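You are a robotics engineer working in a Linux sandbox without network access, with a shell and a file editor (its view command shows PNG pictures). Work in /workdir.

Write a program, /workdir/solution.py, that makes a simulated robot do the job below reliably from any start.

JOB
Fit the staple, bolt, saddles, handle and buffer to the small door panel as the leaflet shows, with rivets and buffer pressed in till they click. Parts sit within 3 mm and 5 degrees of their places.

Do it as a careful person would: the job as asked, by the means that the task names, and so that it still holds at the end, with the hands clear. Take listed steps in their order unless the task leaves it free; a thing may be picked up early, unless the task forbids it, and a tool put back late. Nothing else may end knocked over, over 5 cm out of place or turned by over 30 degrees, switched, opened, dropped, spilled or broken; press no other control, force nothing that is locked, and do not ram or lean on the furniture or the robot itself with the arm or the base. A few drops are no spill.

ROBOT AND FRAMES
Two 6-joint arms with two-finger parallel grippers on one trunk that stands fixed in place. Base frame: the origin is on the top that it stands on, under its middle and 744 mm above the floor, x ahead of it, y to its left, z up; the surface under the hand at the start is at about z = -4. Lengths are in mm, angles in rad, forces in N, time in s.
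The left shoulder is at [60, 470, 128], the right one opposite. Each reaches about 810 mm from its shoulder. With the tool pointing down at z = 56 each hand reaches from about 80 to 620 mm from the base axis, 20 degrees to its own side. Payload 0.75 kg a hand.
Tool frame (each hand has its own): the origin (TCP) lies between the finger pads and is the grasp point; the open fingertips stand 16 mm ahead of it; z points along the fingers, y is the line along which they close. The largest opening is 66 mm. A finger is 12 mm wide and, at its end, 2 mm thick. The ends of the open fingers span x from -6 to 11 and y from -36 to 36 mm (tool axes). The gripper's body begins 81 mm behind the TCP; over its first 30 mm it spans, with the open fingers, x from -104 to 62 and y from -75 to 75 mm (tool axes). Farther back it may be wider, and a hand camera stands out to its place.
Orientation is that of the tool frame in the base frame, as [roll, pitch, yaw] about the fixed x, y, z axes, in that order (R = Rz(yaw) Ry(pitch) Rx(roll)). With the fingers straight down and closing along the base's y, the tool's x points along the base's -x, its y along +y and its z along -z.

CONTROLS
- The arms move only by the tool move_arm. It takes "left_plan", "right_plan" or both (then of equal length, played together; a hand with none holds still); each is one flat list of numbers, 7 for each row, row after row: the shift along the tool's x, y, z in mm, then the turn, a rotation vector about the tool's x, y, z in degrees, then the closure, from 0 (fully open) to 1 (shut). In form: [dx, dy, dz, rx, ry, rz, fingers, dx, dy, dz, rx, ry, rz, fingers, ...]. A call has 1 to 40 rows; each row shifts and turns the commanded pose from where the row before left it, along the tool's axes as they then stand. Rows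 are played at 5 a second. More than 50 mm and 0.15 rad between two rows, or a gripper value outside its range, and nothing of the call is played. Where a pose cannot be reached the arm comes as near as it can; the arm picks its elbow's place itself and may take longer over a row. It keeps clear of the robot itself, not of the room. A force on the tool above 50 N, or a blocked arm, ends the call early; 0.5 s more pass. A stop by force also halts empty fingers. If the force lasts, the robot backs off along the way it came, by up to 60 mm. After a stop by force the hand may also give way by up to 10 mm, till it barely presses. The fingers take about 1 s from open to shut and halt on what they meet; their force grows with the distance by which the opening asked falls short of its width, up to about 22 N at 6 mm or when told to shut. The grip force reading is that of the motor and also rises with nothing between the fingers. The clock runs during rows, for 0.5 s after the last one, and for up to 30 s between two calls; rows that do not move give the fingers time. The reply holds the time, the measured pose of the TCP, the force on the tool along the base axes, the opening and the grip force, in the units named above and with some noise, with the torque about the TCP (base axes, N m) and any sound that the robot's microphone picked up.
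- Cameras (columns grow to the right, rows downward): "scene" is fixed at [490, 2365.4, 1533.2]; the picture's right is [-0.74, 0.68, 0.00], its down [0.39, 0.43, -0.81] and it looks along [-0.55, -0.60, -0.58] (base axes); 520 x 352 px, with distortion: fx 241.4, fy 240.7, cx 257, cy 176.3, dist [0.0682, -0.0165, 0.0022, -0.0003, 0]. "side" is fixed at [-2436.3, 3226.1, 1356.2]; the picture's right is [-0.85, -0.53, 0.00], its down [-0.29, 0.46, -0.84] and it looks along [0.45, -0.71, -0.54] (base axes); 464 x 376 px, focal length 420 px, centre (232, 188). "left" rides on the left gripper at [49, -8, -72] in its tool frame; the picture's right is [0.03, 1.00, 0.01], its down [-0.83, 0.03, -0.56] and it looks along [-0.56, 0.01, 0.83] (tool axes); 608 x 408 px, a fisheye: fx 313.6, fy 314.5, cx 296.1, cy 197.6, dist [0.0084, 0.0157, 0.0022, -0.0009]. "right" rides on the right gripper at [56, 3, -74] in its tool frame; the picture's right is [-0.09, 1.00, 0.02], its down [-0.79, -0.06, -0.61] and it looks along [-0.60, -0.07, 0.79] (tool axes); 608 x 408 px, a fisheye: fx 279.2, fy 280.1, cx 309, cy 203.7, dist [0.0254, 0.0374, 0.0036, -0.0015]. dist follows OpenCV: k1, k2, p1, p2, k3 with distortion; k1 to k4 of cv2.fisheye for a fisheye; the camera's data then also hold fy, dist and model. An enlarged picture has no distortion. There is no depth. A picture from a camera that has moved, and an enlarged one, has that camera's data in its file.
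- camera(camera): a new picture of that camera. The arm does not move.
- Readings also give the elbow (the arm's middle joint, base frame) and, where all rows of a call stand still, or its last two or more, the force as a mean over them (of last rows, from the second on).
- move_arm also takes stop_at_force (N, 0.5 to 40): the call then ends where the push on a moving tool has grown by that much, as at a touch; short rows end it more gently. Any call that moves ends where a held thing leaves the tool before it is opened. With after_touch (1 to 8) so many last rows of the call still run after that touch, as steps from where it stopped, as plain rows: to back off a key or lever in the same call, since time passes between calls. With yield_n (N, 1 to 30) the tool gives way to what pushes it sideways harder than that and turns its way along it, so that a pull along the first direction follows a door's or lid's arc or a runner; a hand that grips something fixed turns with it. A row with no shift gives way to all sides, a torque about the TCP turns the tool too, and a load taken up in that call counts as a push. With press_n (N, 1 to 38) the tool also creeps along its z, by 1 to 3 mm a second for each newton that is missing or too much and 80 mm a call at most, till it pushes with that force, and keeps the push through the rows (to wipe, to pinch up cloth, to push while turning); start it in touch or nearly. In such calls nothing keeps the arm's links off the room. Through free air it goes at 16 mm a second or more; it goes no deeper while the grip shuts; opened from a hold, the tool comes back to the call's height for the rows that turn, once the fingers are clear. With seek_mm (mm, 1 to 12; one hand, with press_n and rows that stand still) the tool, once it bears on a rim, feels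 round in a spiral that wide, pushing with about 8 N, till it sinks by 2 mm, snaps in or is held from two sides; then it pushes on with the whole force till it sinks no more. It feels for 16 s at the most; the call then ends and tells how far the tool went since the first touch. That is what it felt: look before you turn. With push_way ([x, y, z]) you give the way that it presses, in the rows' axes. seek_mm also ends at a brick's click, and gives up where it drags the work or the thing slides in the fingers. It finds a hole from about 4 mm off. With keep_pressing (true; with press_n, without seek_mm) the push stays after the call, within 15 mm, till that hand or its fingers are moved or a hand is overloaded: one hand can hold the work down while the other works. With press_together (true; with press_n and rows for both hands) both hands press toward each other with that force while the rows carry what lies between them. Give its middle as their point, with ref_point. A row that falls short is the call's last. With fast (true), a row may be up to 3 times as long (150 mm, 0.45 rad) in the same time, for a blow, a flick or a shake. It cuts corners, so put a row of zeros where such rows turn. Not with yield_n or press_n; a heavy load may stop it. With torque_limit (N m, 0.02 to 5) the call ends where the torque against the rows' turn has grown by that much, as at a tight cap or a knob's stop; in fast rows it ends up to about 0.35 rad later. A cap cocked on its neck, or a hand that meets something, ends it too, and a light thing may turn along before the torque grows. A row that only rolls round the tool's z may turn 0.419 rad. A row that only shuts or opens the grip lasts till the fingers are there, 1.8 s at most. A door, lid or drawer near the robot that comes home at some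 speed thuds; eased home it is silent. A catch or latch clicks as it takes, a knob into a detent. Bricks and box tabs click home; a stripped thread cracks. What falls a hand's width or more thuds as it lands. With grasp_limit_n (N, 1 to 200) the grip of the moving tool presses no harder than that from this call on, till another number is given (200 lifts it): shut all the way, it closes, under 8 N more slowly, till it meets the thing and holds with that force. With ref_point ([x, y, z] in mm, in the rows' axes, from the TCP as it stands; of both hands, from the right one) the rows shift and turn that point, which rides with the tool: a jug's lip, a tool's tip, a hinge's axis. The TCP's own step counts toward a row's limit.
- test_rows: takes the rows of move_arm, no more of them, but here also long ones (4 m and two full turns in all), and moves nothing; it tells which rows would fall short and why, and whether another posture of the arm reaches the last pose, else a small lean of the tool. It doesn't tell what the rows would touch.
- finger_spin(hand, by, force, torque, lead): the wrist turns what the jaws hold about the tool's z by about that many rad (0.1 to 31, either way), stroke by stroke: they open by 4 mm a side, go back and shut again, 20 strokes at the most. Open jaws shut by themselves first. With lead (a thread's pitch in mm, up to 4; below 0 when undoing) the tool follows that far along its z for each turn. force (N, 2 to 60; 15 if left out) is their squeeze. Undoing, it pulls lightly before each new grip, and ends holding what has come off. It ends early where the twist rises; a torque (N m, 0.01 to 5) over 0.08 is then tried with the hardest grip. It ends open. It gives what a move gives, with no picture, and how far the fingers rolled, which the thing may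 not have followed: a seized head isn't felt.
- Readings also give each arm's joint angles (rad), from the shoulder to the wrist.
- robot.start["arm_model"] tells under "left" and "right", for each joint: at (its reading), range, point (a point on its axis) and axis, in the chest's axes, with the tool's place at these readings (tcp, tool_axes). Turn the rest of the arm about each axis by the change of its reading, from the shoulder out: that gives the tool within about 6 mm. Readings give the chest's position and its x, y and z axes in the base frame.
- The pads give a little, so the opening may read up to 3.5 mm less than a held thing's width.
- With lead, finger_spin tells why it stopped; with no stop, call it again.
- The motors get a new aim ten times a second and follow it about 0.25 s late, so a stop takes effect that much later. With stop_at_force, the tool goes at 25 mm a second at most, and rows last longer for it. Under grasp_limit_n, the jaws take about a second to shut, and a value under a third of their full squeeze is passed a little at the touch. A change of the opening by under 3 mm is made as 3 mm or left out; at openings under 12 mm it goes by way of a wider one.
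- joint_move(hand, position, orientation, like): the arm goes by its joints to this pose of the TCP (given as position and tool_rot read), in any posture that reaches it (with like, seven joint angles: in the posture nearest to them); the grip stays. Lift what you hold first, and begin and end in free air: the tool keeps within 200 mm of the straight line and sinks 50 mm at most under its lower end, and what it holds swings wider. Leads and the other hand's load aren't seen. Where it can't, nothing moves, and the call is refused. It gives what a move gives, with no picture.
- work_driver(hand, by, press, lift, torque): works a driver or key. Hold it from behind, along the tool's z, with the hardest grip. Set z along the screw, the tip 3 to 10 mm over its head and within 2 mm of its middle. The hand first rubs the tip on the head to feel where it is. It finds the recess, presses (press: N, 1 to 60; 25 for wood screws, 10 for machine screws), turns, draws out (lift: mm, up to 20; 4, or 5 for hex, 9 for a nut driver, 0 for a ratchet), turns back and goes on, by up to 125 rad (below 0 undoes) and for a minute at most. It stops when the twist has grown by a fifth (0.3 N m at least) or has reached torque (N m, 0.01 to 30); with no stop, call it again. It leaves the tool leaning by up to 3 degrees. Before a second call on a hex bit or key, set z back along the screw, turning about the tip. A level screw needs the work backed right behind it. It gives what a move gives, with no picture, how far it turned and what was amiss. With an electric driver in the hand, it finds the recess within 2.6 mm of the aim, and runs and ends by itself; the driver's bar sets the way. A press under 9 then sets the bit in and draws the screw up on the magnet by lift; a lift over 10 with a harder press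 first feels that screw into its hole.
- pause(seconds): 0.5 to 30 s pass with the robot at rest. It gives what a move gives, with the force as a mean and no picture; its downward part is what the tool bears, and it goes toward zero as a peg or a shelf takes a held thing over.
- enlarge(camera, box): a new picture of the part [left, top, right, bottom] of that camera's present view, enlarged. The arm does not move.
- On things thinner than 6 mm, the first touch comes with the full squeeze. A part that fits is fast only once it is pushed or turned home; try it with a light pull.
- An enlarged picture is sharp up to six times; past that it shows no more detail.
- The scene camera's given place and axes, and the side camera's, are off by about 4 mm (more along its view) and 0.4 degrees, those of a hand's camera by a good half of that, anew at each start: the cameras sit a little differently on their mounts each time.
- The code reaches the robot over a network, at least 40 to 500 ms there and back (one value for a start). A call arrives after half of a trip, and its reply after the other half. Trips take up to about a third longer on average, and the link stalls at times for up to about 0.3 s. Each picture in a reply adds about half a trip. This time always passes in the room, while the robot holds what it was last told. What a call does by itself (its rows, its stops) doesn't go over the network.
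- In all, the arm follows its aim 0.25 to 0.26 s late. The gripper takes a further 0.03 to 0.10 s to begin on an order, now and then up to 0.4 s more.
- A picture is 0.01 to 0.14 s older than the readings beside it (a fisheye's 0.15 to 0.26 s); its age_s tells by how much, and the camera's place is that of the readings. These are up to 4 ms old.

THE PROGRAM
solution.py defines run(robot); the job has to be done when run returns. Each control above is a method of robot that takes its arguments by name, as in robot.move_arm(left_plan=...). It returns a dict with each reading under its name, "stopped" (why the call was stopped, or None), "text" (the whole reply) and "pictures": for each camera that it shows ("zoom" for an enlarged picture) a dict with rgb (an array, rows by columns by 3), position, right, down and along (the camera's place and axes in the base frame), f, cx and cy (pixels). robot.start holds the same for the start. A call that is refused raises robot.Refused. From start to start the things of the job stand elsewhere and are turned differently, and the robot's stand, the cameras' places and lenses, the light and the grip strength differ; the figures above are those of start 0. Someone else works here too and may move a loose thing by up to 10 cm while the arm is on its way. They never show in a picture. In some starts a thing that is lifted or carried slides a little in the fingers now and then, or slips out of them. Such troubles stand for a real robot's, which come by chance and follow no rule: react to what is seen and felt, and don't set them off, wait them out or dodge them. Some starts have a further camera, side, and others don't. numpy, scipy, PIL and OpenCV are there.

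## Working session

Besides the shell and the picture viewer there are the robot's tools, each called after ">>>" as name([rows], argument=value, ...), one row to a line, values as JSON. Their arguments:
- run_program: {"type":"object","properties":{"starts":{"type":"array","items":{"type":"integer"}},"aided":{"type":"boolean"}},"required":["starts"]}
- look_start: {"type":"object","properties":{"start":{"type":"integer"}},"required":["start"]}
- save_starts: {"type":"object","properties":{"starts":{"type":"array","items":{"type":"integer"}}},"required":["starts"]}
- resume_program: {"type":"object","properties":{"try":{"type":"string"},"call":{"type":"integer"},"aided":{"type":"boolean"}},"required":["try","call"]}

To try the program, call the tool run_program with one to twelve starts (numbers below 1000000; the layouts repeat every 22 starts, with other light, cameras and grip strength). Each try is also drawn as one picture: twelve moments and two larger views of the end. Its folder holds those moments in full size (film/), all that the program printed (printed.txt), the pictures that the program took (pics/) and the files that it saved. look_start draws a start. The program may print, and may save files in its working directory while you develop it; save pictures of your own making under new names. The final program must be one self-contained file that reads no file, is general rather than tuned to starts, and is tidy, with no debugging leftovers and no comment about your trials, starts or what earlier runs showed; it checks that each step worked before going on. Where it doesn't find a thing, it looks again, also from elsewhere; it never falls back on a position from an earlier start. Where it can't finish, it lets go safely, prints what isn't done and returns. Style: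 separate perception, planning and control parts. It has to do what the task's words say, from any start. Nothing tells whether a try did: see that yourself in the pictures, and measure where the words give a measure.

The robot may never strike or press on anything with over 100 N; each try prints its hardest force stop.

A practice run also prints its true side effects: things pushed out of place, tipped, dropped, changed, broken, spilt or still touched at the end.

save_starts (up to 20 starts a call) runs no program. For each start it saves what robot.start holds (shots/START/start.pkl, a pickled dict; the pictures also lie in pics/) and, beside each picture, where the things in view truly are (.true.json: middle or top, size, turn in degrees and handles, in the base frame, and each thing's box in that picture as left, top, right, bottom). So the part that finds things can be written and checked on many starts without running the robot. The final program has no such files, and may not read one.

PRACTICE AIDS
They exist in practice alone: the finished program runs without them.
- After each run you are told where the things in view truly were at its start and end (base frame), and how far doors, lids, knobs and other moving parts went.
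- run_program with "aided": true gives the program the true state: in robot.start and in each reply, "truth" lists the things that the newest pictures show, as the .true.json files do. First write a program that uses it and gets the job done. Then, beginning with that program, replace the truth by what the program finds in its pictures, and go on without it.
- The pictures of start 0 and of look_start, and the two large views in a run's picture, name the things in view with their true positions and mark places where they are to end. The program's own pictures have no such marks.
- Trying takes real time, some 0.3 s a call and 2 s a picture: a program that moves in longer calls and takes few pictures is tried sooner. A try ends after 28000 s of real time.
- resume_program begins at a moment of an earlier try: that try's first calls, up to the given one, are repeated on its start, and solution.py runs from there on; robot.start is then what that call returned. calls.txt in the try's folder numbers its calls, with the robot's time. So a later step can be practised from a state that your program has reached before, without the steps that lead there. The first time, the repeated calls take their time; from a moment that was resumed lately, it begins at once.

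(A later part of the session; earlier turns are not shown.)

```bash
cd /workdir && cat src/40_bench.py
```

```text
# ======================================================================================
# Perception: what stands and lies on the bench
# ======================================================================================

class Relief:
    """Height of the obstacles over the bench, in cells of 1 mm, widened by three margins."""
    CORNER = np.array([-250, -700])
    MARGINS = (1, 2, 4, 10)

    def __init__(self, level, pieces):
        heights = np.full((1400, 1100), level, np.float32)
        for piece in sorted(pieces, key=lambda piece: piece[:, 2].max()):
            hull = cv2.convexHull(np.round(16 * (piece[:, :2] - self.CORNER)).astype(np.int32))
            cv2.fillConvexPoly(heights, hull, piece[:, 2].max(), shift=4)
        self.maps = {margin: cv2.dilate(heights, disc(margin)) for margin in self.MARGINS}

    def height(self, points, margin):
        x, y = (np.clip(points[..., k] - self.CORNER[k] + 0.5, 0, size - 1).astype(np.int32)
                for k, size in enumerate((1100, 1400)))
        return self.maps[margin][y, x]

    def clearance(self, points, margin):
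        """How far rows of points stay above everything within the margin."""
        return (points[..., 2] - self.height(points, margin)).min(-1)

    def hides(self, points, eye):
        slope = (eye - points) / np.maximum((eye - points)[..., 2:], 1.0)
        return self.clearance(points[..., None, :] + slope[..., None, :] * [[8], [16], [24]], 1) < 0


class Bench:
    """The table with its fixed things, the loose parts and the parts that are in their seats."""

    def __init__(self, calibration):
        self.panel, self.scale, self.holes = calibration.panel, calibration.scale, calibration.holes
        self.level = self.panel[2, 3] - PANEL_TOP * self.scale
        self.kinds = catalogue(self.scale)
        self.shoulders = np.array([calibration.arms[side].shoulder for side in SIDES])
        self.overviews = [photo for photo, _, _ in calibration.sightings]
        self.furniture = {kind: None for kind in furniture(self.scale)}
        self.leaflet = None
        self.loose, self.fitted = [], {}
        self.wood = {side: self._table_colour(side) for side in SIDES}

    def _table_colour(self, side):
        around = block(np.arange(-300, 301, 8), np.arange(-280, 100, 8), -PANEL_TOP)
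        around = apply(self.panel, self.scale * around[(abs(around[:, 0]) > 190) | (around[:, 1] < -175)])
        return np.median(np.vstack([photo.sample(photo.tone, photo.project(around[photo.shows(around)]))
                                    for photo in self.overviews if photo.side == side]), 0)

    def seat_pose(self, seat):
        return self.panel @ pose(turn(2, seat.yaw), self.scale * np.array(seat.position))

    def upon(self, seat):
        """The later seats that are filled and lie on or in the part of this one."""
        return [later for later in SEATS[SEATS.index(seat) + 1:] if later in self.fitted
                and norm(np.subtract(later.position, seat.position)) < self.kinds[seat.name].radius]

    def in_the_way(self, seat):
        """The loose parts that lie at a seat, in the order in which they are best taken away."""
        kind = self.kinds[seat.name]
        room = apply(self.seat_pose(seat), kind.probes)[:, None]
        near = [part for part in self.loose
                if self.on_panel(part.middle) and norm((apply(part.pose, part.kind.probes) - room)[..., :2]).min() < 26]
        return sorted(near, key=lambda part: (part.kind is kind, part.kind.radius))

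    def find_seated(self, photos, seat):
        """The part that stands at or near a seat, if one shows there."""
        kind, frame = self.kinds[seat.name], self.seat_pose(seat)
        for part in map(self.fitted.get, self.upon(seat)):
            photos = [photo.without(part.kind.seated.pieces, part.pose, 0.7) for photo in photos]
        spread = (1, 1, 2, 0.02, 0.02, 0.01) if kind.is_pin else (2, 2, 1, 0.03, 0.03, 0.05)
        seen = max((refine(photos, kind.seated, shifted(frame, lift * UP), spread, slack)
                    for lift, slack in ((0, 0.6), (1, 1.5), (3, 1.5))), key=lambda seen: seen.support)
        if kind.is_pin:
            sure = certainty(photos[0], seen, self.wood[photos[0].side]) > 0.5 and norm((seen.pose - frame)[:2, 3]) < 2.2
        else:
            span, frames = np.arange(-10, 10.1), shifted(frame, UP) @ pose(turn(2, np.arange(-12, 13, 2) * DEG))
            amiss = [refine(photos, kind, guess, spread)
                     for _, guess in best_guesses(photos[0], kind, frames, block(span, span, 0), 1, 3)]
            seen = max((other for other in amiss if other.support > max(seen.support + 0.12, 0.5)),
                       key=lambda other: other.support, default=seen)
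            sure = seen.support > 0.36
        say(' seated', seat.name, tw(invert(frame) @ seen.pose), round(kind.distance(seen.pose, frame), 2), round(seen.support, 2), round(certainty(photos[0], seen, self.wood[photos[0].side]), 2))  #DEV
        for k, photo in enumerate(photos): shot(photo, [seen], 'seated%d' % k)  #DEV
        return Sighting(kind, seen.pose, seen.support, seen.shown) if sure else None

    def sits_well(self, seen, seat):
        return seen.kind.is_pin or seen.kind.distance(seen.pose, self.seat_pose(seat)) < 1.5 + seen.kind.radius / 50

    def vacate(self, seat, seen):
        """Notes that a seat's part is gone, or sits amiss and so counts as loose, like the pins in it."""
        for later in self.upon(seat):
            pin = self.fitted.pop(later)
            pin.pose = pose(self.seat_pose(seat)[:3, :3], pin.pose[:3, 3])
            self.loose.append(pin)
        del self.fitted[seat]
        self.loose += [seen] if seen else []

    def missing(self):
        """The kinds of which fewer parts are known than the job needs."""
        known = [part.kind for part in self.loose + list(self.fitted.values())]
        return [kind for name, kind in self.kinds.items() if known.count(kind) < sum(s.name == name for s in SEATS)]

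    def on_panel(self, points, border=0):
        local = apply(invert(self.panel), points)[..., :2]
        low, high = self.scale * PANEL_IN_JIG[0][[0, -1], :2]
        return ((local > low + border) & (local < high - border)).all(-1)

    def ground(self, point):
        """The spot on the panel or the table under a point."""
        return np.append(point[:2], self.panel[2, 3] if self.on_panel(point) else self.level)

    def wall_gap(self, points):
        """How far points keep from where walls may be: beside the arms' feet and behind the leaflet."""
        local = (points - self.panel[:3, 3]) @ self.panel[:3, :2]
        right, left = apply(invert(self.panel), self.shoulders)[:, 0]
        front = 110 if self.leaflet is None else apply(invert(self.panel), self.leaflet[0][:3, 3])[1]
        return np.minimum(np.minimum(right + 105 - local[..., 0], local[..., 0] - left + 160), front + 180 - local[..., 1])

    def relief(self, without=None):
        pieces = [apply(self.panel, self.scale * piece) for piece in PANEL_IN_JIG]
        pieces += [ring(53, 45), ring(30, 70)]
        pieces += [loop + shoulder for shoulder in self.shoulders for loop in (ring(85, -60), ring(45, 20))]
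        frame, width = self.leaflet or (self.panel @ pose(None, self.scale * np.array([0, 100, -PANEL_TOP])), 700)
        pieces += [apply(frame, block((-width / 2, width / 2), (depth, 0.48 * width), 1.4 * depth + 12))
                   for depth in np.arange(-2, 0.48 * width, 4)]
        for thing in self.loose + list(self.fitted.values()) + list(self.furniture.values()):
            if thing is not None and thing is not without:
                pieces += [apply(thing.pose, piece) for piece in thing.kind.pieces]
        return Relief(self.level, pieces)

    def landmarks(self, photo, point):
        """The fixed features of the panel that a photo shows round a point, as one shape."""
        solids = [lathe((2.2, 0), (0.6, 2.2)) + pip for pip in PANEL_PIPS]
        solids += [part.kind.solids[0] / self.scale + seat.position + 0.5 * UP for seat, part in self.fitted.items()
                   if part.kind.is_pin]
        covered = [apply(part.pose, rim.mean(0)) for part in self.fitted.values() for rim in part.kind.rims]
        rims = PANEL_MARKS + [ring(3.8 if hole == 8 else 2.8) + PANEL_HOLES[hole] for hole in range(9)
                              if all(norm(self.holes[hole] - spot) > 8 for spot in covered)]

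        def shown(shapes):
            centres = apply(self.panel, self.scale * np.array([shape.mean(0) for shape in shapes]))
            return list(itertools.compress(shapes, photo.shows(centres) & (norm(centres - point) < 130))) or shapes[:1]

        return Kind("landmarks", "steel", self.scale, [], shown(solids), rims=shown(rims))

    def drift(self, photo, point):
        """How far the panel round a point appears shifted in a photo, by the arm's remaining error."""
        marks = self.landmarks(photo, point)
        shifts = block(np.arange(-4, 4.1, 0.5), np.arange(-4, 4.1, 0.5), 0) @ photo.camera[:3, :3].T
        guesses = [guess for _, guess in best_guesses(photo, marks, self.panel[None], shifts, 0.7, 1)]
        seen = max((refine([photo], marks, guess, (1, 1, 1, 0.003, 0.003, 0.004), 0.8, self.panel, point)
                    for guess in guesses + [self.panel]), key=lambda seen: seen.support)
        MARKS.append(Sighting(marks, self.panel, seen.support, seen.shown))  #DEV
        return (apply(seen.pose @ invert(self.panel), point) - point) * (seen.support > 0.25)

    def find_furniture(self, photo):
        """Looks for the rack and the stand, which stand square to the panel."""
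        spot = photo.cast(np.array(photo.rgb.shape[:2]) / 2, self.level)
        span = np.arange(-270, 271, 3.0)
        shifts = block(span, span, 0)
        shifts = shifts[photo.shows(spot + shifts) & ~self.on_panel(spot + shifts, -40)]
        for kind, known in self.furniture.items():
            if not len(shifts) or (known and known.support * known.shown > 0.6):
                continue
            frames = kind.resting(self.panel[:3, :3] @ turn(2, np.arange(-4, 5, 2) * DEG), spot + shifts.mean(0))
            for _, guess in best_guesses(photo, kind, frames, shifts - shifts.mean(0), 3, 3):
                seen = refine([photo], kind, guess, (20, 20, 1, 0.005, 0.005, 0.05), 3)
                if seen.support > 0.55 and seen.support * seen.shown > (known.support * known.shown if known else 0.36):
                    self.furniture[kind] = known = seen

    def find_leaflet(self):
        """Finds the leaflet's lower edge: a long step from wood to paper beyond the panel."""
        along, away = np.arange(-440, 441, 5.0), np.arange(95, 330, 2.0)
        floor = shifted(self.panel, -PANEL_TOP * self.scale * UP)
        cells = apply(floor, block(along, away, 0))
        votes, views = np.zeros(len(cells)), np.zeros(len(cells))
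        for photo in self.overviews:
            shown = photo.shows(cells) & ~self.on_panel(photo.cast(photo.project(cells), self.panel[2, 3]), -3)
            pale = tint(photo.sample(photo.tone, photo.project(cells)), self.wood[photo.side])["steel"] > 0
            votes, views = votes + (shown & pale), views + shown
        paper = ((votes + 0.005) / (views + 0.01)).reshape(len(along), -1)
        best = 25
        for slant in np.arange(-9, 9.1, 0.5) * DEG:
            rows = np.arange(len(away)) + np.round(along * np.tan(slant) / 2).astype(int)[:, None]
            sheared = np.take_along_axis(paper, np.clip(rows, 0, len(away) - 1), 1)
            step = np.clip(2 * (sheared[:, 4:] - sheared[:, :-4]) - 1, 0, 1)
            row = step.sum(0).argmax()
            if step[:, row].sum() > best:
                best = step[:, row].sum()
                runs, count = ndimage.label(sheared[:, row + 3:row + 6].mean(1) > 0.35)
                run = along[runs == 1 + ndimage.sum(step[:, row], runs, range(1, count + 1)).argmax()]
                middle = (run.mean(), away[row + 2] + run.mean() * np.tan(slant), 0)
                self.leaflet = floor @ pose(turn(2, slant), middle), np.ptp(run) + 8

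    def suspects(self, photo, thorough):
        """Rough sightings, in an overview, of parts that are not known yet."""
        relief, wood = self.relief(), self.wood[photo.side]
        density = photo.density(photo.cast(np.array(photo.rgb.shape[:2]) / 2, self.level))
        found = []
        for colour, pixel in coloured_spots(photo, wood, np.clip(density, 0.8, 3)):
            spot = photo.cast(pixel, self.panel[2, 3] + 4) - 4 * UP
            if not self.on_panel(spot):
                spot = photo.cast(pixel, self.level + 4) - 4 * UP
            elif colour == "steel":
                continue
            if relief.height(spot, 1) > spot[2] + 40 or self.wall_gap(spot) < -20 or spot[0] < -90:
                continue
            known = found + self.loose + list(self.fitted.values())
            if any(covers(photo, part, pixel) for part in known if part.kind.colour == colour or not thorough):
                continue
            seen = self.identify(photo, [kind for kind in self.missing() if kind.colour == colour], spot, 0.4, thorough)
            if seen and seen.support > 0.36 and (thorough or relief.clearance(apply(seen.pose, seen.kind.points), 1) > -20):
                found.append(seen)
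        return sorted(found + (self.strays(photo) if thorough else []), key=lambda seen: -seen.support)

    def strays(self, photo):
        """Rough sightings of missing steel parts on the panel, whose colour they share."""
        kinds = [kind for kind in self.missing() if kind.colour == "steel"]
        spots = apply(self.panel, self.scale * block(np.arange(-130, 140, 52), np.arange(-110, 50, 50), 0))
        spots = spots[photo.shows(spots)]
        for part in self.loose + list(self.fitted.values()):
            if part.kind in kinds:
                photo = photo.without(part.kind.pieces, part.pose, 2)
        sightings = [self.identify(photo, [kind], spot, 32 / kind.radius, True) for kind in kinds for spot in spots]
        return sorted((seen for seen in sightings if seen and seen.shown > 0.5), key=lambda seen: -seen.support)[:1]

    def identify(self, photo, kinds, spot, stray, thorough=False):
        """The best fitting part of these kinds that lies near a spot, if any is likely."""
        sightings = [refine([photo], kind, guess, lying_spread(kind), 0.5 + kind.radius / 30)
                     for kind in kinds for face in kind.faces[:None if thorough else 1]
                     for score, guess in guess_lying(photo, kind, face, spot, 7 + stray * kind.radius)
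                     if score > (0.45 if thorough else 0.55)]
        sightings = [seen for seen in sightings if certainty(photo, seen, self.wood[photo.side]) > 0.52]
        return max(sightings, key=lambda seen: seen.support + 0.2 * (seen.kind.name == "bolt"), default=None)

    def find_again(self, photo, part):
        """A loose part in a close photo, if it is still about where it was."""
        kind, step = part.kind, np.clip(part.kind.radius / 25, 1.0, 2.0)
        span = np.arange(-8, 8.1) * step
        guesses = [guess for _, guess in best_guesses(photo, kind, part.pose[None], block(span, span, 0), step, 1)]
        sightings = [refine([photo], kind, guess, (20, 20, 0.3, 0.015, 0.015, 0.5), 0.5 + kind.radius / 30)
                     for guess in guesses + [part.pose]]
        sightings = [seen for seen in sightings if certainty(photo, seen, self.wood[photo.side]) > 0.52]
        anew = self.identify(photo, [kind], self.ground(part.middle), 15 / kind.radius)
        seen = max(sightings + [anew] * bool(anew), key=lambda seen: seen.support - 0.05 * (seen is anew), default=None)
        return seen if seen and seen.support > max(0.36, 0.55 * part.support) and seen.shown > 0.3 else None

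    def lies_plainly(self, seen):
        """Whether a part is clearly seen to lie on its usual face on the bare table or panel."""
        kind = seen.kind
        under = self.relief(seen).height(apply(seen.pose, kind.probes), 1).max()
        return (seen.support > 0.55 and under < self.ground(seen.middle)[2] + 1
                and abs(angle_between(seen.pose[:3, 2], UP) - angle_between(kind.lying[:, 2], UP)) < 4 * DEG)

    def height_of(self, seen):
        return apply(seen.pose, seen.kind.points)[:, 2].min() - self.ground(seen.middle)[2]

    def is_real(self, seen, photo):
        """Whether a sighting from two sides is clear enough to be a part, however that lies."""
        return (seen.support > (0.42 if seen.kind.is_pin else 0.53) and self.height_of(seen) > -6
                and certainty(photo, seen, self.wood[photo.side]) > 0.6)

    def grounded(self, seen, eye):
        """The part moved along the line of sight till it touches the table or panel, if it nearly does."""
        gap, ray = self.height_of(seen), seen.middle - eye
        frame = shifted(seen.pose, -gap * (gap < 3) * ray / ray[2])
        return Sighting(seen.kind, seen.kind.rolled_level(frame), seen.support, seen.shown)


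def covers(photo, part, pixel):
    """Whether a part appears at a pixel, or within a few mm of it."""
    near = 4 * photo.density(part.middle)
    if norm(photo.project(part.middle) - pixel) > (1 + part.kind.radius / 3) * near:
        return False
    return photo.sample(photo.cover(part.kind.pieces, part.pose), pixel + lathe((near / 2, 0), (near, 0))[:, :2]).any()
```

```bash
cd /workdir && cat src/50_planning.py src/60_control.py
```

```text
# ======================================================================================
# Planning
# ======================================================================================

HOVER = 40.0    # height from which the hand looks before it goes down
STROKE = 22.0   # how far a part is raked


@dataclass
class Move:
    """One carry of a part: to its seat, or to a spot from which it can be gripped anew."""
    part: Sighting
    side: str
    grip: Grip
    target: np.ndarray
    final: bool
    cost: float
    leeway: float = 0.0


def other(side):
    return SIDES[1 - SIDES.index(side)]


def distance_to_link(points, first, last):
    """Distances of rows of points from the line between two joints."""
    link, points = (last - first)[..., None, :], points - first[..., None, :]
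    share = np.clip((points * link).sum(-1) / (link * link).sum(-1), 0, 1)
    return norm(points - share[..., None] * link)


class Planner:
    """Chooses grips, viewpoints and paths. Without a bench it only knows to stay high."""

    def __init__(self, calibration, bench=None, without=None):
        self.calibration, self.bench = calibration, bench
        self.relief = bench.relief(without) if bench else Relief(
            40, [block((x, 850), (-700, 700), 1.4 * (x - 380)) for x in range(400, 700, 10)])

    def parked(self, side):
        sign = self.calibration.arms[side].sign
        return self.calibration.arms[side].inverse(pose(turn(2, sign * np.pi / 2) @ turn(1, np.pi - 0.4),
                                                        [300, -sign * 390, 230]))

    def trunk_gap(self, side, q):
        """How far the hand keeps from where the robot would halt it: at its arm's foot and at the mast."""
        arm = self.calibration.arms[side]
        hull = np.vstack([HAND[::2], finger_points(23, 23)[::3]])
        girth = np.select([hull[:, 2] > -60, (abs(hull[:, 0]) < 21) & (hull[:, 2] > -99)], [9, 4], -3)
        points = apply(arm.forward(q), hull)
        beyond = np.stack([norm((points - arm.shoulder)[..., :2]) - 88, points[..., 2] - 67], -1)
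        gaps = [norm(np.maximum(beyond, 0)) - 25, distance_to_link(points, 0 * UP, 66 * UP) - 37,
                distance_to_link(points, *MAST) - 18]
        return (np.min(gaps, 0) - girth).min(-1)

    def body_gaps(self, side, q, load=None):
        """How far the hand's body and the arm stay above things, and how far from walls and the robot."""
        arm = self.calibration.arms[side]
        elbow, wrist, _, tool = arm.frames(q + self.calibration.offsets(side, q))
        points = apply(self.calibration.tool(side, q), HAND)
        forearm = wrist[:, None] + np.linspace(0, 0.7, 8)[:, None] * (elbow - wrist)[:, None] - 65 * UP
        above = self.relief.clearance(np.concatenate([points, forearm], 1), 10)
        outer = HAND[norm(HAND[:, :2]) > 55][::2]
        outer = apply(tool, outer if load is None else np.vstack([outer, load]))
        gaps = [distance_to_link(outer, elbow, wrist) - 36, distance_to_link(outer, arm.shoulder, elbow) - 50,
                distance_to_link(outer, *MAST) - 15, 290 - arm.sign * outer[..., 1]]
        if self.bench:
            corner = arm.shoulder + 300 * (turn(2, arm.sign * q[:, :1]) @ turn(1, q[:, 1:2]))[..., 2]
            gaps += [self.bench.wall_gap(points), self.bench.wall_gap(corner) - 25]
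        return above, np.minimum(np.hstack(gaps).min(1), self.trunk_gap(side, q))

    def costs(self, side, tools, fingers, leeway=0.0):
        """How awkward tool poses are, when they are approached from above; infinite if impossible."""
        arm = self.calibration.arms[side]
        q, over = self.calibration.joints(side, np.array([tools, shifted(tools, HOVER * UP)]))
        slack = np.minimum(arm.slack(q), arm.slack(over))
        costs = np.full(len(tools), np.inf)
        able = np.nonzero((slack > 0.02 - leeway / 40) & (abs(q - over).max(1) < 0.6) & (tools[:, 2, 2] < -0.4))[0]
        if len(able):
            above, beside = self.body_gaps(side, q[able])
            trunk = self.trunk_gap(side, over[able])
            beside = np.minimum(beside, trunk)
            tips = apply(tools[able], fingers)
            clear = (above > 5 - 2 * leeway) & (beside > -2 * leeway) & (self.relief.clearance(tips, 1) > -1.2 - leeway)
            watcher = self.calibration.tool(other(side), self.parked(other(side))) @ self.calibration.mount(other(side))
            screens = angle_between(tools[able, :3, 2], tips[:, 0] - watcher[:3, 3]) < 45 * DEG
            costs[able] = np.where(clear, 0, np.inf) + (
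                sum(1.5 * (self.relief.clearance(tips, margin) < -1.2) for margin in (2, 4))
                + 3 * np.exp(-abs(above) / 12) + np.exp(-abs(beside) / 10) + 7 * np.exp(-np.maximum(trunk, 0) / 12)
                + 2 * np.exp(-slack[able] / 0.15) + 3 * (1 + tools[able, 2, 2])
                + 4 * (screens & self.bench.on_panel(tips[:, 0])))
        return costs

    def hold_costs(self, kind, holds, frames, leeway=0.0):
        """Cost of holding a part in each pose (rows) with each pair of hand and grip (columns)."""
        strain = {}
        for side, arm in self.calibration.arms.items():
            beyond = norm((frames[:, :3, 3] - arm.shoulder)[:, :2]) - kind.reach
            strain[side] = np.exp(np.minimum(beyond / 18, 4))
        return np.transpose([grip.cost / 2 + strain[side] + self.costs(side, frames @ grip.tool, grip.fingers, leeway)
                             for side, grip in holds])

    def stopovers(self, kind, attitude, count):
        """Poses in which a part could be set down free on the table."""
        x, y, yaw = grid(np.arange(100, 541, 20), np.arange(-460, 461, 20), np.arange(0, 360, 15) * DEG)
        spots = np.column_stack([x, y, np.full(len(x), self.bench.level)])
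        order = np.random.default_rng(0).permutation(len(x))[:15 * count]
        frames = kind.resting(turn(2, yaw[order]) @ attitude, spots[order])
        points = np.concatenate([apply(frames, kind.probes), spots[order, None] + lathe((12, 0), (26, 0))], 1)
        free = self.relief.height(points, 10).max(1) < self.bench.level + 1
        free &= abs(points[:, :, None, :2] - self.bench.shoulders[:, :2]).max(-1).min((1, 2)) > 140
        return frames[free & (points[..., 0].min(1) > 20)][:count]

    def takings(self, part, failed, leeway):
        """All pairs of hand and grip, and the cost of taking a part with each. Failed ones count against their like."""
        kind = part.kind
        holds = list(itertools.product(SIDES, kind.grips))
        grudge = [sum(2.5 * grip.likeness(tried) for hand, tried in failed if hand == side and tried in kind.grips)
                  for side, grip in holds]
        return holds, self.hold_costs(kind, holds, part.pose[None], leeway)[0] + grudge

    def clearing(self, part, failed, leeway):
        """The cheapest carry that takes a part from where it is and lays it on the table."""
        holds, taking = self.takings(part, failed, leeway)
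        moves = [self.laying(part, *holds[k], invert(holds[k][1].tool), taking[k] + 30)
                 for k in np.argsort(taking)[:8] if np.isfinite(taking[k])]
        return min(moves, key=lambda move: move.cost, default=Move(part, *holds[0], part.pose, False, np.inf))

    def next_move(self, part, seat, failed, detour, leeway):
        """The first carry of the cheapest way to a seat, straight or by a detour."""
        kind = part.kind
        holds, taking = self.takings(part, failed, leeway)
        keep = [k for k, (_, grip) in enumerate(holds) if grip.seats or k in np.argsort(taking)[:8]]
        holds, taking = [holds[k] for k in keep], taking[keep]
        targets = shifted(self.bench.seat_pose(seat), kind.proud * UP) @ kind.symmetries
        leaving = np.where([grip.seats for _, grip in holds], self.hold_costs(kind, holds, targets, leeway), np.inf)
        detour = detour and np.isfinite(taking.min() + leaving.min())
        if detour:
            stops = self.stopovers(kind, kind.lying, 400)
            holding, onward = self.hold_costs(kind, holds, stops), leaving
            for _ in range(3):
                onward = np.vstack([leaving, holding + 4 + (holding + onward.min(0)).min(1, keepdims=True)])
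            targets, leaving = np.vstack([targets, stops]), onward
        total = taking + leaving
        target, hold = np.unravel_index(total.argmin(), total.shape)
        if detour and not np.isfinite(total.min()):
            return self.clearing(part, failed, leeway)
        return Move(part, *holds[hold], targets[target], target < kind.turns, total.min(), leeway)

    def laying(self, part, side, grip, held, cost=0.0):
        """A carry that lets a part go, as it sits in the hand, as nearly on its usual face as can be."""
        kind, pointing = part.kind, held[2, :3]
        flat = min(kind.lying @ kind.symmetries[:, :3, :3], key=lambda attitude: attitude[2] @ pointing)
        best = Move(part, side, grip, part.pose, False, np.inf)
        for tilt in np.linspace(0, swing(flat @ pointing, -UP), 12):
            stops = self.stopovers(kind, Rotation.from_rotvec(tilt).as_matrix() @ flat, 150)
            sunk = self.bench.level - apply(stops @ invert(held), grip.fingers)[..., 2].min(initial=self.bench.level)
            stops = shifted(stops, sunk * UP)
            costs = (self.costs(side, stops @ invert(held), grip.fingers) + cost + 30 * norm(tilt) + sunk
                     + norm(stops[:, :3, 3] - part.middle) / 100)
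            if costs.min(initial=np.inf) < best.cost:
                best = Move(part, side, grip, stops[costs.argmin()], False, costs.min())
        return best

    def raking(self, part):
        """The hand, the tool pose and the stroke with which shut fingertips drag a part out of a corner."""
        points = apply(part.pose, part.kind.points)
        top = points[points[:, 2] > points[:, 2].max() - 1].mean(0)
        heading, tilt, flip, lean = (DEG * angle for angle in grid(np.arange(0, 360, 15), (0, 20), (0, 180), (-20, 0, 20)))
        ways = turn(2, heading)[..., 1]
        rotations = turn(2, heading) @ turn(0, -tilt) @ turn(2, flip) @ turn(1, np.pi - lean)
        tools = pose(rotations, top - 2 * ways - UP - rotations @ FINGERTIP)
        trail = points[::3] + ways[:, None, None] * [[[5]], [[12]], [[20]]]
        crowding = sum((self.relief.height(trail, margin) > part.middle[2]).mean((1, 2)) for margin in (1, 4, 10))
        costs = np.array([sum(self.costs(side, shifted(tools, way * ways), finger_points(0, 1), 1.0)
                              for way in (0, STROKE)) for side in SIDES])
        costs += 60 * crowding + 2 * abs(lean) - 2 * ways @ unit(self.bench.panel[:3, 3] - top)
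        if not np.isfinite(costs.min()):
            raise Setback(f"the {part.kind.name} is out of reach")
        side, best = np.unravel_index(costs.argmin(), costs.shape)
        return SIDES[side], tools[best], STROKE * ways[best]

    def pressing(self, point, busy):
        """The hand and the tool pose that put the shut fingertips, or their lower corner, on a point."""
        yaw, lean = grid(np.arange(0, 360, 15) * DEG, np.array([0, -10, 10]) * DEG)
        rotations = turn(2, yaw) @ turn(1, np.pi - lean)
        tools = pose(rotations, point - rotations @ FINGERTIP - 4 * np.sign(lean)[:, None] * rotations[..., 0])
        costs = np.array([self.costs(side, tools, finger_points(0, 4)) + (side != busy) + 2 * abs(lean)
                          + abs(self.calibration.joints(side, tools)[:, 5]) / 10 for side in SIDES])
        if not np.isfinite(costs.min()):
            raise Setback("there is no room to press")
        side, best = np.unravel_index(costs.argmin(), costs.shape)
        return SIDES[side], tools[best]

    def viewpoints(self, side, targets, distance, yaw, pitch, roll=0.0):
        """Joint angles that aim the camera at targets, and which of them are free."""
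        rotation = turn(2, yaw) @ turn(1, np.pi - pitch) @ turn(0, roll)
        sight = self.calibration.mount(side)[:3, 3] + distance * turn(1, -0.3)[:, 2]
        tools = pose(rotation, targets - rotation @ sight)
        q = self.calibration.joints(side, tools)
        above, beside = self.body_gaps(side, q)
        above = np.minimum(above, self.relief.clearance(apply(tools, finger_points(0, 66)[::5]), 10))
        return q, (self.calibration.arms[side].slack(q) > 0.05) & (above > 35) & (beside > 10)

    def viewpoint(self, side, target, distance, *wanted):
        """The free view of a target that is nearest to a wanted yaw, pitch and roll (degrees), if any."""
        angles = grid(np.arange(-180, 180, 15), np.arange(-30, 61, 10), np.arange(-30, 31, 15))
        q, free = self.viewpoints(side, target, distance, *(DEG * angle for angle in angles))
        off = abs((np.transpose(angles) - wanted + 180) % 360 - 180) @ [0.4, 1, 1]
        return q[free][off[free].argmin()] if free.any() else None

    def two_views(self, target, distance):
        """A hand and two of its postures that show a target from above and from some 30 degrees aside."""
        angles = grid(np.arange(-180, 180, 20) * DEG, np.arange(-45, 46, 15) * DEG, np.arange(-30, 31, 15) * DEG)
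        choices = []
        for side in SIDES:
            q, free = self.viewpoints(side, target, distance, *angles)
            eyes = apply(self.calibration.tool(side, q), self.calibration.mount(side)[:3, 3])
            q, rays = q[free], eyes[free] - target
            hidden = self.relief.hides(target + ring(8, 2)[::3], eyes[free, None]).mean(1)
            costs = (4 * angle_between(rays, UP)[:, None] + 6 * abs(angle_between(rays[:, None], rays) - 32 * DEG)
                     + 0.5 * abs(q[:, None] - q).sum(2) + 2 * hidden + 2 * hidden[:, None] + 0.3 * abs(q[:, 3]))
            if len(q) > 1:
                choices.append((costs.min(), side, q[list(np.unravel_index(costs.argmin(), costs.shape))]))
        return min(choices, key=lambda choice: choice[0], default=(0, None, []))[1:]

    def route(self, side, start, goal, width, load=None):
        """Joint waypoints to a goal, as low as is safe for the hand and the points of its load."""
        arm, chance = self.calibration.arms[side], np.random.default_rng(0)
        carried = finger_points(width, width)[::2]
        carried = carried if load is None else np.vstack([carried, load])

        def raised(q, height):
            lifted = arm.inverse(shifted(arm.forward(q), height * UP))
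            return np.append(np.clip(lifted, arm.low, arm.high)[:3], q[3:])

        def detour():
            aside = chance.normal([0, -0.4, 0, 0, 0, 0], [0.5, 0.3, 0.3, 0.4, 0.3, 0.2])
            vias = np.clip(start + np.sort(chance.random((2, 6)), 0) * (goal - start) + aside, arm.low, arm.high)
            return [raised(start, chance.uniform(15, 70)), *vias, raised(goal, chance.uniform(15, 70)), goal]

        def margin(path):
            q = np.vstack([np.linspace(a, b, int(abs(a - b).max() / 0.03) + 2) for a, b in zip([start] + path, path)])
            above, beside = self.body_gaps(side, q, load)
            above = np.minimum(above, self.relief.clearance(apply(self.calibration.tool(side, q), carried), 10))
            steps = np.arange(len(q))
            needed = np.minimum(np.minimum(above[0] + steps, above[-1] + steps[::-1]) - 4, 20)
            return min((above - needed).min(), beside.min() - min(beside[0], beside[-1], 4) + 4)

        paths = [[goal]] + [[raised(start, height), raised(goal, height), goal] for height in (30, 70, 130)]
        paths += sorted((detour() for _ in range(250)), key=lambda path: norm(np.diff(path, axis=0)).sum())
        margins = []
        for path in paths:
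            margins.append(margin(path))
            if margins[-1] >= 0:
                break
        if max(margins) < -14:
            raise Setback("no clear path was found")
        return paths[np.argmax(margins)]


class Lookout:
    """Chooses overviews so that the places that matter most, and were seen least, come into view."""

    def __init__(self, planner):
        self.planner, bench = planner, planner.bench
        cells = block(np.arange(-50, 631, 20), np.arange(-560, 561, 20), bench.level)
        cells[:, 2] = planner.relief.height(cells, 1)
        self.cells = cells[(cells[:, 2] < bench.level + 40) & (bench.wall_gap(cells) > 0)] + 2 * UP
        self.interest = np.exp(-(norm((self.cells[:, :2] - [290, -40]) / [290, 520])) ** 4)
        x, y, yaw, pitch = grid(np.arange(60, 541, 96), np.arange(-450, 451, 100), np.arange(0, 360, 45), (-12, 12))
        targets = np.column_stack([x, y, np.full(len(x), bench.level)])
        self.views, sights = [], []
        for side in SIDES:
            sample = next(photo for photo in bench.overviews if photo.side == side)
            q, free = planner.viewpoints(side, targets, 320, yaw * DEG, pitch * DEG)
            self.views += [(side, joints) for joints in q[free]]
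            sights += [self.sight(sample, tool) for tool in planner.calibration.tool(side, q[free])]
        self.sights = np.array(sights)

    def sight(self, photo, tool):
        """How well (0 to 1) such a photo would show each cell, if taken from this tool pose."""
        eye = apply(tool @ invert(photo.tool), photo.eye)
        shown = photo.shows(apply(photo.tool @ invert(tool), self.cells + ring(14)[::8, None])).all(0)
        steep = np.clip(4 * unit(eye - self.cells)[:, 2] - 2.4, 0, 1) * (norm(eye - self.cells) < 480)
        return steep * (shown & ~self.planner.relief.hides(self.cells, eye))

    def note(self, photo):
        self.interest *= 1 - 0.9 * self.sight(photo, photo.tool)

    def attend(self, point, radius, weight):
        """Makes the cells round a point matter as much as so many unseen ones."""
        bell = np.exp(-(norm(self.cells[:, :2] - point[:2]) / radius) ** 2)
        self.interest += weight * bell / max(bell.sum(), 1.0)

    def next_view(self, side, q):
        effort = [abs(joints - q).max() if other == side else 8 for other, joints in self.views]
        best = np.argmax(self.sights @ self.interest / np.add(effort, 8))
        self.sights[best] = 0
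        return self.views[best]
# ======================================================================================
# Control
# ======================================================================================

class Arm:
    """Drives one soft arm. Its command leads each joint by the sag and the friction that hold it back."""
    FRICTION = np.array([2.5, 12, 7, 2.7, 4, 4.5]) * 1e-3   # rad
    GIVE = np.array([2, 1.9, 1.7, 9, 6, 9]) * 1e-3          # rad per N m
    SPAN = 66.0

    def __init__(self, robot, side, calibration):
        self.robot, self.side, self.calibration = robot, side, calibration
        self.kinematics = calibration.arms[side]
        self.lens = robot.start["pictures"][side]
        self.lag = np.array([-self.FRICTION, self.FRICTION])
        self.closure, self.clicks = 0.0, 0
        self._note(robot.start)
        self.command, self.command_known = self.kinematics.forward(self.q), False

    def _note(self, reply):
        self.reply = reply
        self.q = self.kinematics.inverse(stated_tool(reply, self.side))
        self.width = reply[self.side + "_width"]
        self.force = norm(reply.get(self.side + "_mean force", reply[self.side + "_contact_force"]))
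        self.clicks += any(word in str(reply.get("heard")) for word in ("snap", "click"))
        if reply.get('heard') or reply.get('stopped'): say('!!', reply.get('heard'), reply.get('stopped'))  #DEV

    @property
    def tool(self):
        return self.calibration.tool(self.side, self.q)

    @property
    def lead(self):
        """How far the command is ahead of each joint, apart from the sag."""
        return self.kinematics.inverse(self.command) - self._aim(self.q, 0)

    def _aim(self, q, lead):
        return q - self.GIVE * self.kinematics.gravity(q) + lead

    def _play(self, aims, step=35.0, rest=1, **options):
        """Takes the command through these joint angles, at so many mm a row."""
        joints = [self.kinematics.inverse(self.command)]
        for aim in aims:
            fine = self.kinematics.forward(np.linspace(joints[-1], aim, 21))
            moves = 20 * to_twist(invert(fine[:-1]) @ fine[1:])
            count = max(norm(moves[:, :3]).max() / step, norm(moves[:, 3:]).max() / 0.14,
                        abs(aim - joints[-1]).max() / 0.2)
            joints += list(np.linspace(joints[-1], aim, int(count) + 2)[1:])
        rows = []
        for frame in self.kinematics.forward(np.array(joints))[1:]:
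            twist = to_twist(invert(self.command) @ frame)
            shift, spin = np.round(twist[:3], 1), np.round(twist[3:] / DEG, 2)
            self.command = self.command @ from_twist(np.append(shift, spin * DEG))
            rows.append([*shift, *spin, self.closure])
        rows += [[0.0] * 6 + [self.closure]] * rest
        for first in range(0, len(rows), 40):
            plan = {self.side + "_plan": np.ravel(rows[first:first + 40]).tolist()}
            self._note(self.robot.move_arm(**plan, **options))
            if self.reply["stopped"] or "out of reach" in self.reply["text"]:
                self.command = self.kinematics.forward(self._aim(self.q, 0))
                raise Setback(f"the {self.side} arm {self.reply['stopped'] or 'fell short'}")

    def reset(self, q):
        """Goes to a posture in free air from any posture, which also renews the command."""
        command = self.kinematics.forward(self._aim(q, 0))
        self._note(self.robot.joint_move(
            hand=self.side, position=command[:3, 3].tolist(), like=np.insert(q, 2, 0).tolist(),
            orientation=Rotation.from_matrix(command[:3, :3]).as_euler("xyz").tolist()))
        self.command, self.command_known = command, True

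    def follow(self, path, step=35.0, rest=2, free=True):
        """Goes through joint waypoints. In free air it learns how far each joint lags."""
        lead, aims, last, moved = self.lead, [], self.q, np.zeros(6)
        for q in path:
            moved = np.where(abs(q - last) > 3e-4, np.sign(q - last), moved)
            last = np.where(abs(q - last) > 3e-4, q, last)
            lead = np.where(moved, self.lag[(moved > 0).astype(int), range(6)], lead)
            aims.append(self._aim(q, lead))
        self._play(aims, step, rest)
        if free:
            surprise = np.clip(self.lead - lead, -0.012, 0.012)
            self.lag[(moved > 0).astype(int), range(6)] += 0.35 * surprise * abs(moved)

    def glide(self, tool, step=6.0, rest=2, free=True):
        """Goes straight to a tool pose, at so many mm a row."""
        here = self.tool
        twist = to_twist(invert(here) @ tool)
        shares = np.linspace(0, 1, int(norm(twist[:3]) / step) + 2)[1:]
        path = self.calibration.joints(self.side, np.array([here @ from_twist(share * twist) for share in shares]))
        if abs(np.diff(np.vstack([self.q, path]), axis=0)).max() > 1 or self.kinematics.slack(path[-1]) < -0.07:
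            raise Setback(f"the {self.side} arm is at the end of its reach")
        self.follow(path, rest=rest, free=free)

    def settle(self, tool, point=FINGERTIP, tolerance=0.6):
        """Goes to a tool pose and corrects till a point on the tool is in place, above all sideways."""
        for _ in range(8):
            miss = (apply(self.tool, point) - apply(tool, point)) * [1, 1, 0.3]
            if norm(miss) < tolerance and norm(to_twist(invert(tool) @ self.tool)[3:]) < 0.012:
                break
            self.glide(tool)
        say('   settle', _, apply(self.tool, point) - apply(tool, point))  #DEV

    def press(self, tool):
        """Pushes straight down with the fingertips at a pose, ever harder till it clicks, and eases off."""
        q, clicks = self.calibration.joints(self.side, tool), self.clicks
        torque = -self.kinematics.jacobian(q, apply(tool, FINGERTIP))[2] / 1000
        lead = np.clip(torque / 0.03, -1, 1) * self.FRICTION
        self.glide(tool, 2.0, free=False)
        for push in range(5, 100, 5):
            strayed = apply(self.tool, FINGERTIP) - apply(tool, FINGERTIP)
            if self.clicks > clicks or self.force > 43 or norm(strayed[:2]) > 4.5 or strayed[2] < -4:
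                break
            self._play([self._aim(q, lead + push * self.GIVE * torque)], 2.0, rest=3)
        say(' press', push - 5, round(self.force, 1), strayed, self.clicks - clicks)  #DEV
        self._play([self._aim(q, 0)], 8.0, rest=0)

    def ease(self, force):
        """Takes the command back toward where the arm is, till it pushes no harder than this."""
        for _ in range(3):
            if self.force > force:
                self._play([self._aim(self.q, 0.5 * self.lead)], rest=2)

    def rise(self, height):
        """Lifts the hand straight up or, at the end of its reach, by the shoulder alone."""
        tool = shifted(self.tool, height * UP)
        q = self.calibration.joints(self.side, tool)
        if self.kinematics.slack(q) > -0.07 and abs(q - self.q).max() < 1:
            self.glide(tool, 8.0, rest=0, free=False)
        else:
            self.follow([self.q - [0, height / 500, 0, 0, 0, 0]], 8.0, rest=0, free=False)

    def spread(self, width):
        self.closure = float(np.clip(round(1 - width / self.SPAN, 3), 0, 1))
        self._play([], rest=2)

    def photo(self, target=None, radius=1000.0):
        """An enlarged picture of a ball round a point, or the widest one of what lies ahead."""
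        camera = self.tool @ self.calibration.mount(self.side)
        x, y, z = apply(invert(camera), apply(self.tool, [-45, 0, 230]) if target is None else target)
        lens, off = self.lens, np.arctan2(np.hypot(x, y), z)
        bent = off * (1 + sum(k * off ** (2 * n + 2) for n, k in enumerate(lens["dist"])))
        centre = np.array([lens["cx"], lens["cy"]]) + lens["f"] * bent * unit([x, y])
        size = np.array(lens["rgb"].shape[1::-1])
        half = np.clip(lens["f"] * np.arctan(radius / norm([x, y, z])), 40, 165)
        centre = np.clip(centre, half, size - half)
        box = [int(edge) for edge in (*(centre - half), *(centre + half))]
        picture = self.robot.enlarge(camera=self.side, box=box)["pictures"]["zoom"]
        self.q = self.kinematics.inverse(stated_camera(picture) @ invert(self.calibration.mounts[self.side]))
        return Photo(picture, self.side, self.q, self.width, self.calibration)
```

```bash
cd /workdir && sed -n 1,260p src/70_job.py
```

```text
# ======================================================================================
# The job
# ======================================================================================

@dataclass
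class Load:
    """The part in the working hand: the carry that it was taken for, and its pose in the tool's frame."""
    move: Move
    held: np.ndarray
    setbacks: int = 0


class Job:
    PATIENCE = 20   # tries for one seat
    # Distance, yaw, pitch and roll of the right hand's calibration views; the left hand's are mirrored.
    CALIBRATION_VIEWS = ((260, -40, -5, -15), (230, 10, 20, 15), (300, 50, 35, 0), (200, 100, 40, 0),
                         (220, 90, -15, 0), (260, 130, 10, -25), (240, 175, -10, 10))
    # Whether detours are allowed, the leeway on clearances (mm), a cost that is good enough and one that is bearable.
    PLANNING_PASSES = ((False, 0, 4, 11), (True, 0, 14, np.inf), (True, 1.5, 14, np.inf), (True, 3, 14, np.inf))

    def __init__(self, robot):
        self.robot, self.calibration = robot, Calibration(robot.start)
        self.arms = {side: Arm(robot, side, self.calibration) for side in SIDES}
        self.bench, self.surveyed = None, False
        self.busy = None        # the side that is not parked
        self.load = None
        self.hint = None        # where a missing part was last
        self.failed = []        # pairs of side and grip that led to a setback
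        self.clicked = set()

    def planner(self, without=None):
        return Planner(self.calibration, self.bench, without)

    def travel(self, side, q, load=None, opening=None):
        """Takes one arm to a posture, after parking the other."""
        if self.busy not in (None, side):
            self.park()
        arm, self.busy = self.arms[side], side
        if not arm.command_known:
            with contextlib.suppress(self.robot.Refused):
                arm.reset(arm.q)
        path = self.planner().route(side, arm.q, q, max(arm.width, opening or 0), load)
        if opening is not None:
            arm.closure = round(1 - opening / arm.SPAN, 3)
        arm.follow(path, rest=4)
        return arm

    def park(self):
        if self.busy:
            self.travel(self.busy, self.planner().parked(self.busy), opening=Arm.SPAN)
            self.busy = None

    def calibrate(self):
        for side, arm in self.arms.items():
            arm.reset(self.planner().parked(side))
        for side in SIDES[::-1]:
            self.find_panel(side)
            sign = self.arms[side].kinematics.sign
            for distance, yaw, pitch, roll in self.CALIBRATION_VIEWS:
                middle = apply(self.calibration.panel, PANEL_MIDDLE)
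                q = self.planner().viewpoint(side, middle, distance, sign * yaw, pitch, sign * roll)
                if q is not None:
                    self.calibration.learn(self.travel(side, q).photo(middle, 150))
        self.bench = Bench(self.calibration)

    def find_panel(self, side):
        for yaw, y in itertools.product((0, 60, -60), (0, -110, 110)):
            known = self.calibration.placing is not None
            target = apply(self.calibration.panel, PANEL_MIDDLE) + [0, y / 3, 0] if known else np.array([290, y, 25])
            q = self.planner().viewpoint(side, target, 330, yaw, -10, 0)
            if q is not None and self.calibration.learn(self.travel(side, q).photo()):
                return
        raise Setback("the panel was not found")

    def study(self, arm, photo, lookout, thorough):
        """Enlarges whatever in an overview may be a missing part. Gives those that remain in doubt."""
        bench, doubtful = self.bench, []
        for suspect in bench.suspects(photo, thorough):
            if not self.candidates(suspect):
                continue
            if suspect.shown < 0.75:
                lookout.attend(suspect.middle, 25, 10 * suspect.support)
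                continue
            close = arm.photo(suspect.middle, suspect.kind.radius + 20)
            seen = bench.identify(close, self.candidates(suspect), bench.ground(suspect.middle), 0.05, thorough)
            say(' suspect', suspect.kind.name, suspect.middle, round(suspect.support, 2), seen and (seen.kind.name, round(seen.support, 2), round(seen.shown, 2), bench.lies_plainly(seen)))  #DEV
            shot(close, [seen], 'study')  #DEV
            if seen and seen.shown > 0.7 and bench.lies_plainly(seen):
                bench.loose.append(bench.grounded(seen, close.eye))
            elif seen or (thorough and suspect.kind.colour != "brass"):
                doubtful.append(seen or suspect)
        return doubtful

    def candidates(self, suspect):
        """The missing kinds that a suspect may be; none if it is known already."""
        if any(norm(part.middle - suspect.middle) < 7 for part in self.bench.loose):
            return []
        return [kind for kind in self.bench.missing()
                if kind.colour == suspect.kind.colour and abs(kind.radius - suspect.kind.radius) < 20]

    def examine(self, suspect):
        """Looks at a suspect closely from two sides and notes the part, if it is one."""
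        bench, kinds, radius = self.bench, self.candidates(suspect), suspect.kind.radius
        side, views = self.planner().two_views(suspect.middle, 165 + radius) if kinds else (None, [])
        photos = [self.travel(side, q, opening=Arm.SPAN).photo(suspect.middle, radius + 30) for q in views]
        sightings = [find_anyhow(photos, kind, suspect.middle) for kind in kinds if photos]
        seen = max(filter(None, sightings), key=lambda seen: seen.support, default=None)
        if seen: say(' examined', seen.kind.name, seen.middle, 'tilt', round(angle_between(seen.pose[:3, 2], UP) / DEG), 'gap', round(apply(seen.pose, seen.kind.points)[:, 2].min() - bench.ground(seen.middle)[2], 1), round(seen.support, 2), round(certainty(photos[0], seen, bench.wood[side]), 2))  #DEV
        for k, photo in enumerate(photos): shot(photo, [seen], 'exam%d' % k)  #DEV
        if seen and bench.is_real(seen, photos[0]):
            bench.loose.append(bench.grounded(seen, photos[0].eye))

    def search(self, thorough, hint=None):
        """Takes overviews, first round a hint, till all parts are known."""
        bench, lookout, doubtful, examined = self.bench, Lookout(self.planner()), [], []
        if hint is None:
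            lookout.interest[bench.on_panel(lookout.cells)] *= 0.1
        else:
            lookout.attend(hint, 45, 5000)
            lookout.attend(hint, 130, 5000)
        for count in range(24):
            side = self.busy or SIDES[0]
            arm = self.travel(*lookout.next_view(side, self.arms[side].q), opening=Arm.SPAN)
            photo = arm.photo()
            say('overview', count, arm.side, [kind.name for kind in bench.missing()])  #DEV
            lookout.note(photo)
            if not thorough:
                bench.overviews.append(photo)
                bench.find_leaflet()
                bench.find_furniture(photo)
            doubtful += self.study(arm, photo, lookout, thorough)
            photo.edge_maps.clear()
            if thorough or all(bench.furniture.values()) or count > 10:
                for suspect in sorted(doubtful, key=lambda suspect: -suspect.support):
                    if sum(norm(suspect.middle - point) < 15 for point in examined) < 1 + count // 12:
                        examined.append(suspect.middle)
                        self.examine(suspect)
            if not bench.missing() and (thorough or all(bench.furniture.values())):
                return

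    def choose(self, seat):
        """The next carry for a seat: of what lies in its way, else of the part that is easiest to bring there.

        Its cost is infinite if no part can be gripped.
        """
        parts = self.bench.in_the_way(seat)[:1] or [part for part in self.bench.loose if part.kind.name == seat.name]
        if not parts:
            raise Setback(f"no {seat.name} is in sight")
        moves = []
        for detour, leeway, enough, bearable in self.PLANNING_PASSES:
            for part in parts:
                if part.kind.name == seat.name:
                    moves.append(self.planner(part).next_move(part, seat, self.failed, detour, leeway))
                else:
                    moves.append(self.planner(part).clearing(part, self.failed, leeway))
                if moves[-1].cost < enough:
                    break
            best = min(moves, key=lambda move: move.cost)
            if best.cost < bearable:
                break
        say('move', seat.name, SEATS.index(seat), best.side, best.final, round(best.cost, 1), best.part.middle, 'grip', best.part.kind.grips.index(best.grip), 'to', best.target[:3, 3], 'leeway', leeway)  #DEV
        return best

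    def lose(self, part):
        """Forgets where a loose part lies, so that it is looked for again."""
        if part in self.bench.loose:
            self.bench.loose.remove(part)
        self.hint = part.middle

    def hover(self, side, tool, opening, part):
        """Brings the hand over a part and looks at it again. Gives how far it lies from where it seemed to."""
        kind, over = part.kind, self.calibration.joints(side, shifted(tool, HOVER * UP))
        photo = self.travel(side, over, opening=opening).photo(part.middle, kind.radius + 20)
        seen = self.bench.find_again(photo, part)
        shot(photo, [seen], 'pick')  #DEV
        if not seen:
            self.lose(part)
            raise Setback(f"the {kind.name} is no longer where it was")
        say(' pick moved', seen.middle - part.middle, round(kind.distance(seen.pose, part.pose), 1), round(seen.support, 2), round(seen.shown, 2), round(part.support, 2))  #DEV
        before, part.pose = part.pose, kind.rolled_level(kind.aligned(seen.pose, part.pose))
        return kind.distance(part.pose, before)

    def approach(self, move):
        """Brings the hand over a part. Tells whether the planned grip still suits it."""
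        part, grip = move.part, move.grip
        off = self.hover(move.side, part.pose @ grip.tool, grip.opening, part)
        cost = self.planner(part).costs(move.side, (part.pose @ grip.tool)[None], grip.fingers, move.leeway + 1.5)[0]
        return off < (8 if np.isfinite(cost) else 1)

    def rake(self, part):
        """Drags a part that cannot be gripped into the open, and looks for it there."""
        self.lose(part)
        side, tool, stroke = self.planner().raking(part)
        before = part.pose
        if self.hover(side, tool, 0, part) < 6:
            arm, tool = self.arms[side], part.pose @ invert(before) @ tool
            arm.glide(shifted(tool, 18 * UP))
            arm.settle(shifted(tool, 8 * UP))
            arm.glide(shifted(tool, -0.5 * UP), 2.0, free=False)
            say(' rake from', apply(arm.tool, FINGERTIP) - apply(tool, FINGERTIP), stroke, arm.force)  #DEV
            arm.glide(shifted(tool, stroke - UP), 2.5, free=False)
            say(' rake to', apply(arm.tool, FINGERTIP) - apply(tool, FINGERTIP), arm.force)  #DEV
            arm.rise(HOVER)
        self.search(True, self.hint)

    def pick(self, move):
        """Takes up the part that the hand is over."""
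        arm, part, grip, kind = self.arms[move.side], move.part, move.grip, move.part.kind
        tool = part.pose @ grip.tool
        self.lose(part)
        arm.glide(shifted(tool, 26 * UP))
        arm.settle(shifted(tool, 15 * UP), tolerance=0.9)
        arm.glide(shifted(tool, -2 * UP * kind.is_pin), 3.0, free=False)
        say(' at grip', apply(arm.tool, FINGERTIP) - apply(tool, FINGERTIP), arm.reply.get(arm.side + '_mean force'))  #DEV
        arm.ease(13)
        self.load = Load(move, invert(arm.tool) @ part.pose)
        self.load.held[1, 3] -= apply(self.load.held @ grip.tool, FINGERTIP)[1]
        arm.spread(0)
        say(' shut', arm.width, round(grip.width, 1), apply(arm.tool, FINGERTIP) - apply(tool, FINGERTIP), round(arm.force))  #DEV
        if not grip.fits(arm.width):
            self.load = None
            arm.spread(grip.opening)
            raise Setback(f"the grip on the {kind.name} failed")
        arm.rise(HOVER)

    def watch(self, arm, point, kind, frame):
        """Photos by both hands of a part near a point of the panel, each set right by the landmarks there."""
        middle = (point + frame[:3, 3]) / 2
        radius = max(kind.radius + 15, 55)
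        photos = [arm.photo(middle, radius),
                  self.arms[other(arm.side)].photo(middle, radius).without(sum(hand_pieces(arm.width), []), arm.tool, 1.5)]
        for photo in photos:
            drift = self.bench.drift(photo.without(kind.pieces, frame, 2.5), point)
            say('  drift', photo.side, drift, round(MARKS[-1].support, 2), round(MARKS[-1].shown, 2))  #DEV
            photo.correct(-drift)
        return photos

    def gauge(self, arm, move):
        """Measures the part in the hand. Gives the tool pose that puts it on its target."""
        kind, load = move.part.kind, self.load
        if move.final and not move.grip.fits(arm.width):
            raise Setback(f"the {kind.name} has slipped in the hand")
        if move.final:
            photos = self.watch(arm, move.target[:3, 3], kind, arm.tool @ load.held)
        else:
            photos = [arm.photo(apply(arm.tool @ load.held, kind.middle), kind.radius + 20)]
        seen = find_held(photos, kind, load.held)
        say(' held', tw(invert(photos[0].tool @ load.held) @ seen.pose), round(seen.support, 2), arm.width)  #DEV
        for k, photo in enumerate(photos): shot(photo, [seen] + MARKS[-1:] * int(move.final), 'held%d' % k)  #DEV
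        if seen.support > 0.25:
            load.held = invert(photos[0].tool) @ seen.pose
        drift = arm.tool[:3, 3] - photos[0].tool[:3, 3]
        tool = kind.aligned(move.target, seen.pose) @ invert(load.held)
        if not move.final:
            tool = shifted(tool, max(self.bench.level - apply(tool, move.grip.fingers)[:, 2].min(), 0) * UP)
        if not np.isfinite(self.planner().costs(arm.side, tool[None], move.grip.fingers, 3)[0]):
            raise Setback(f"the {kind.name} cannot be set down as it sits in the hand")
        return shifted(tool, drift)

    def lower(self, arm, kind, tool, lenient):
```

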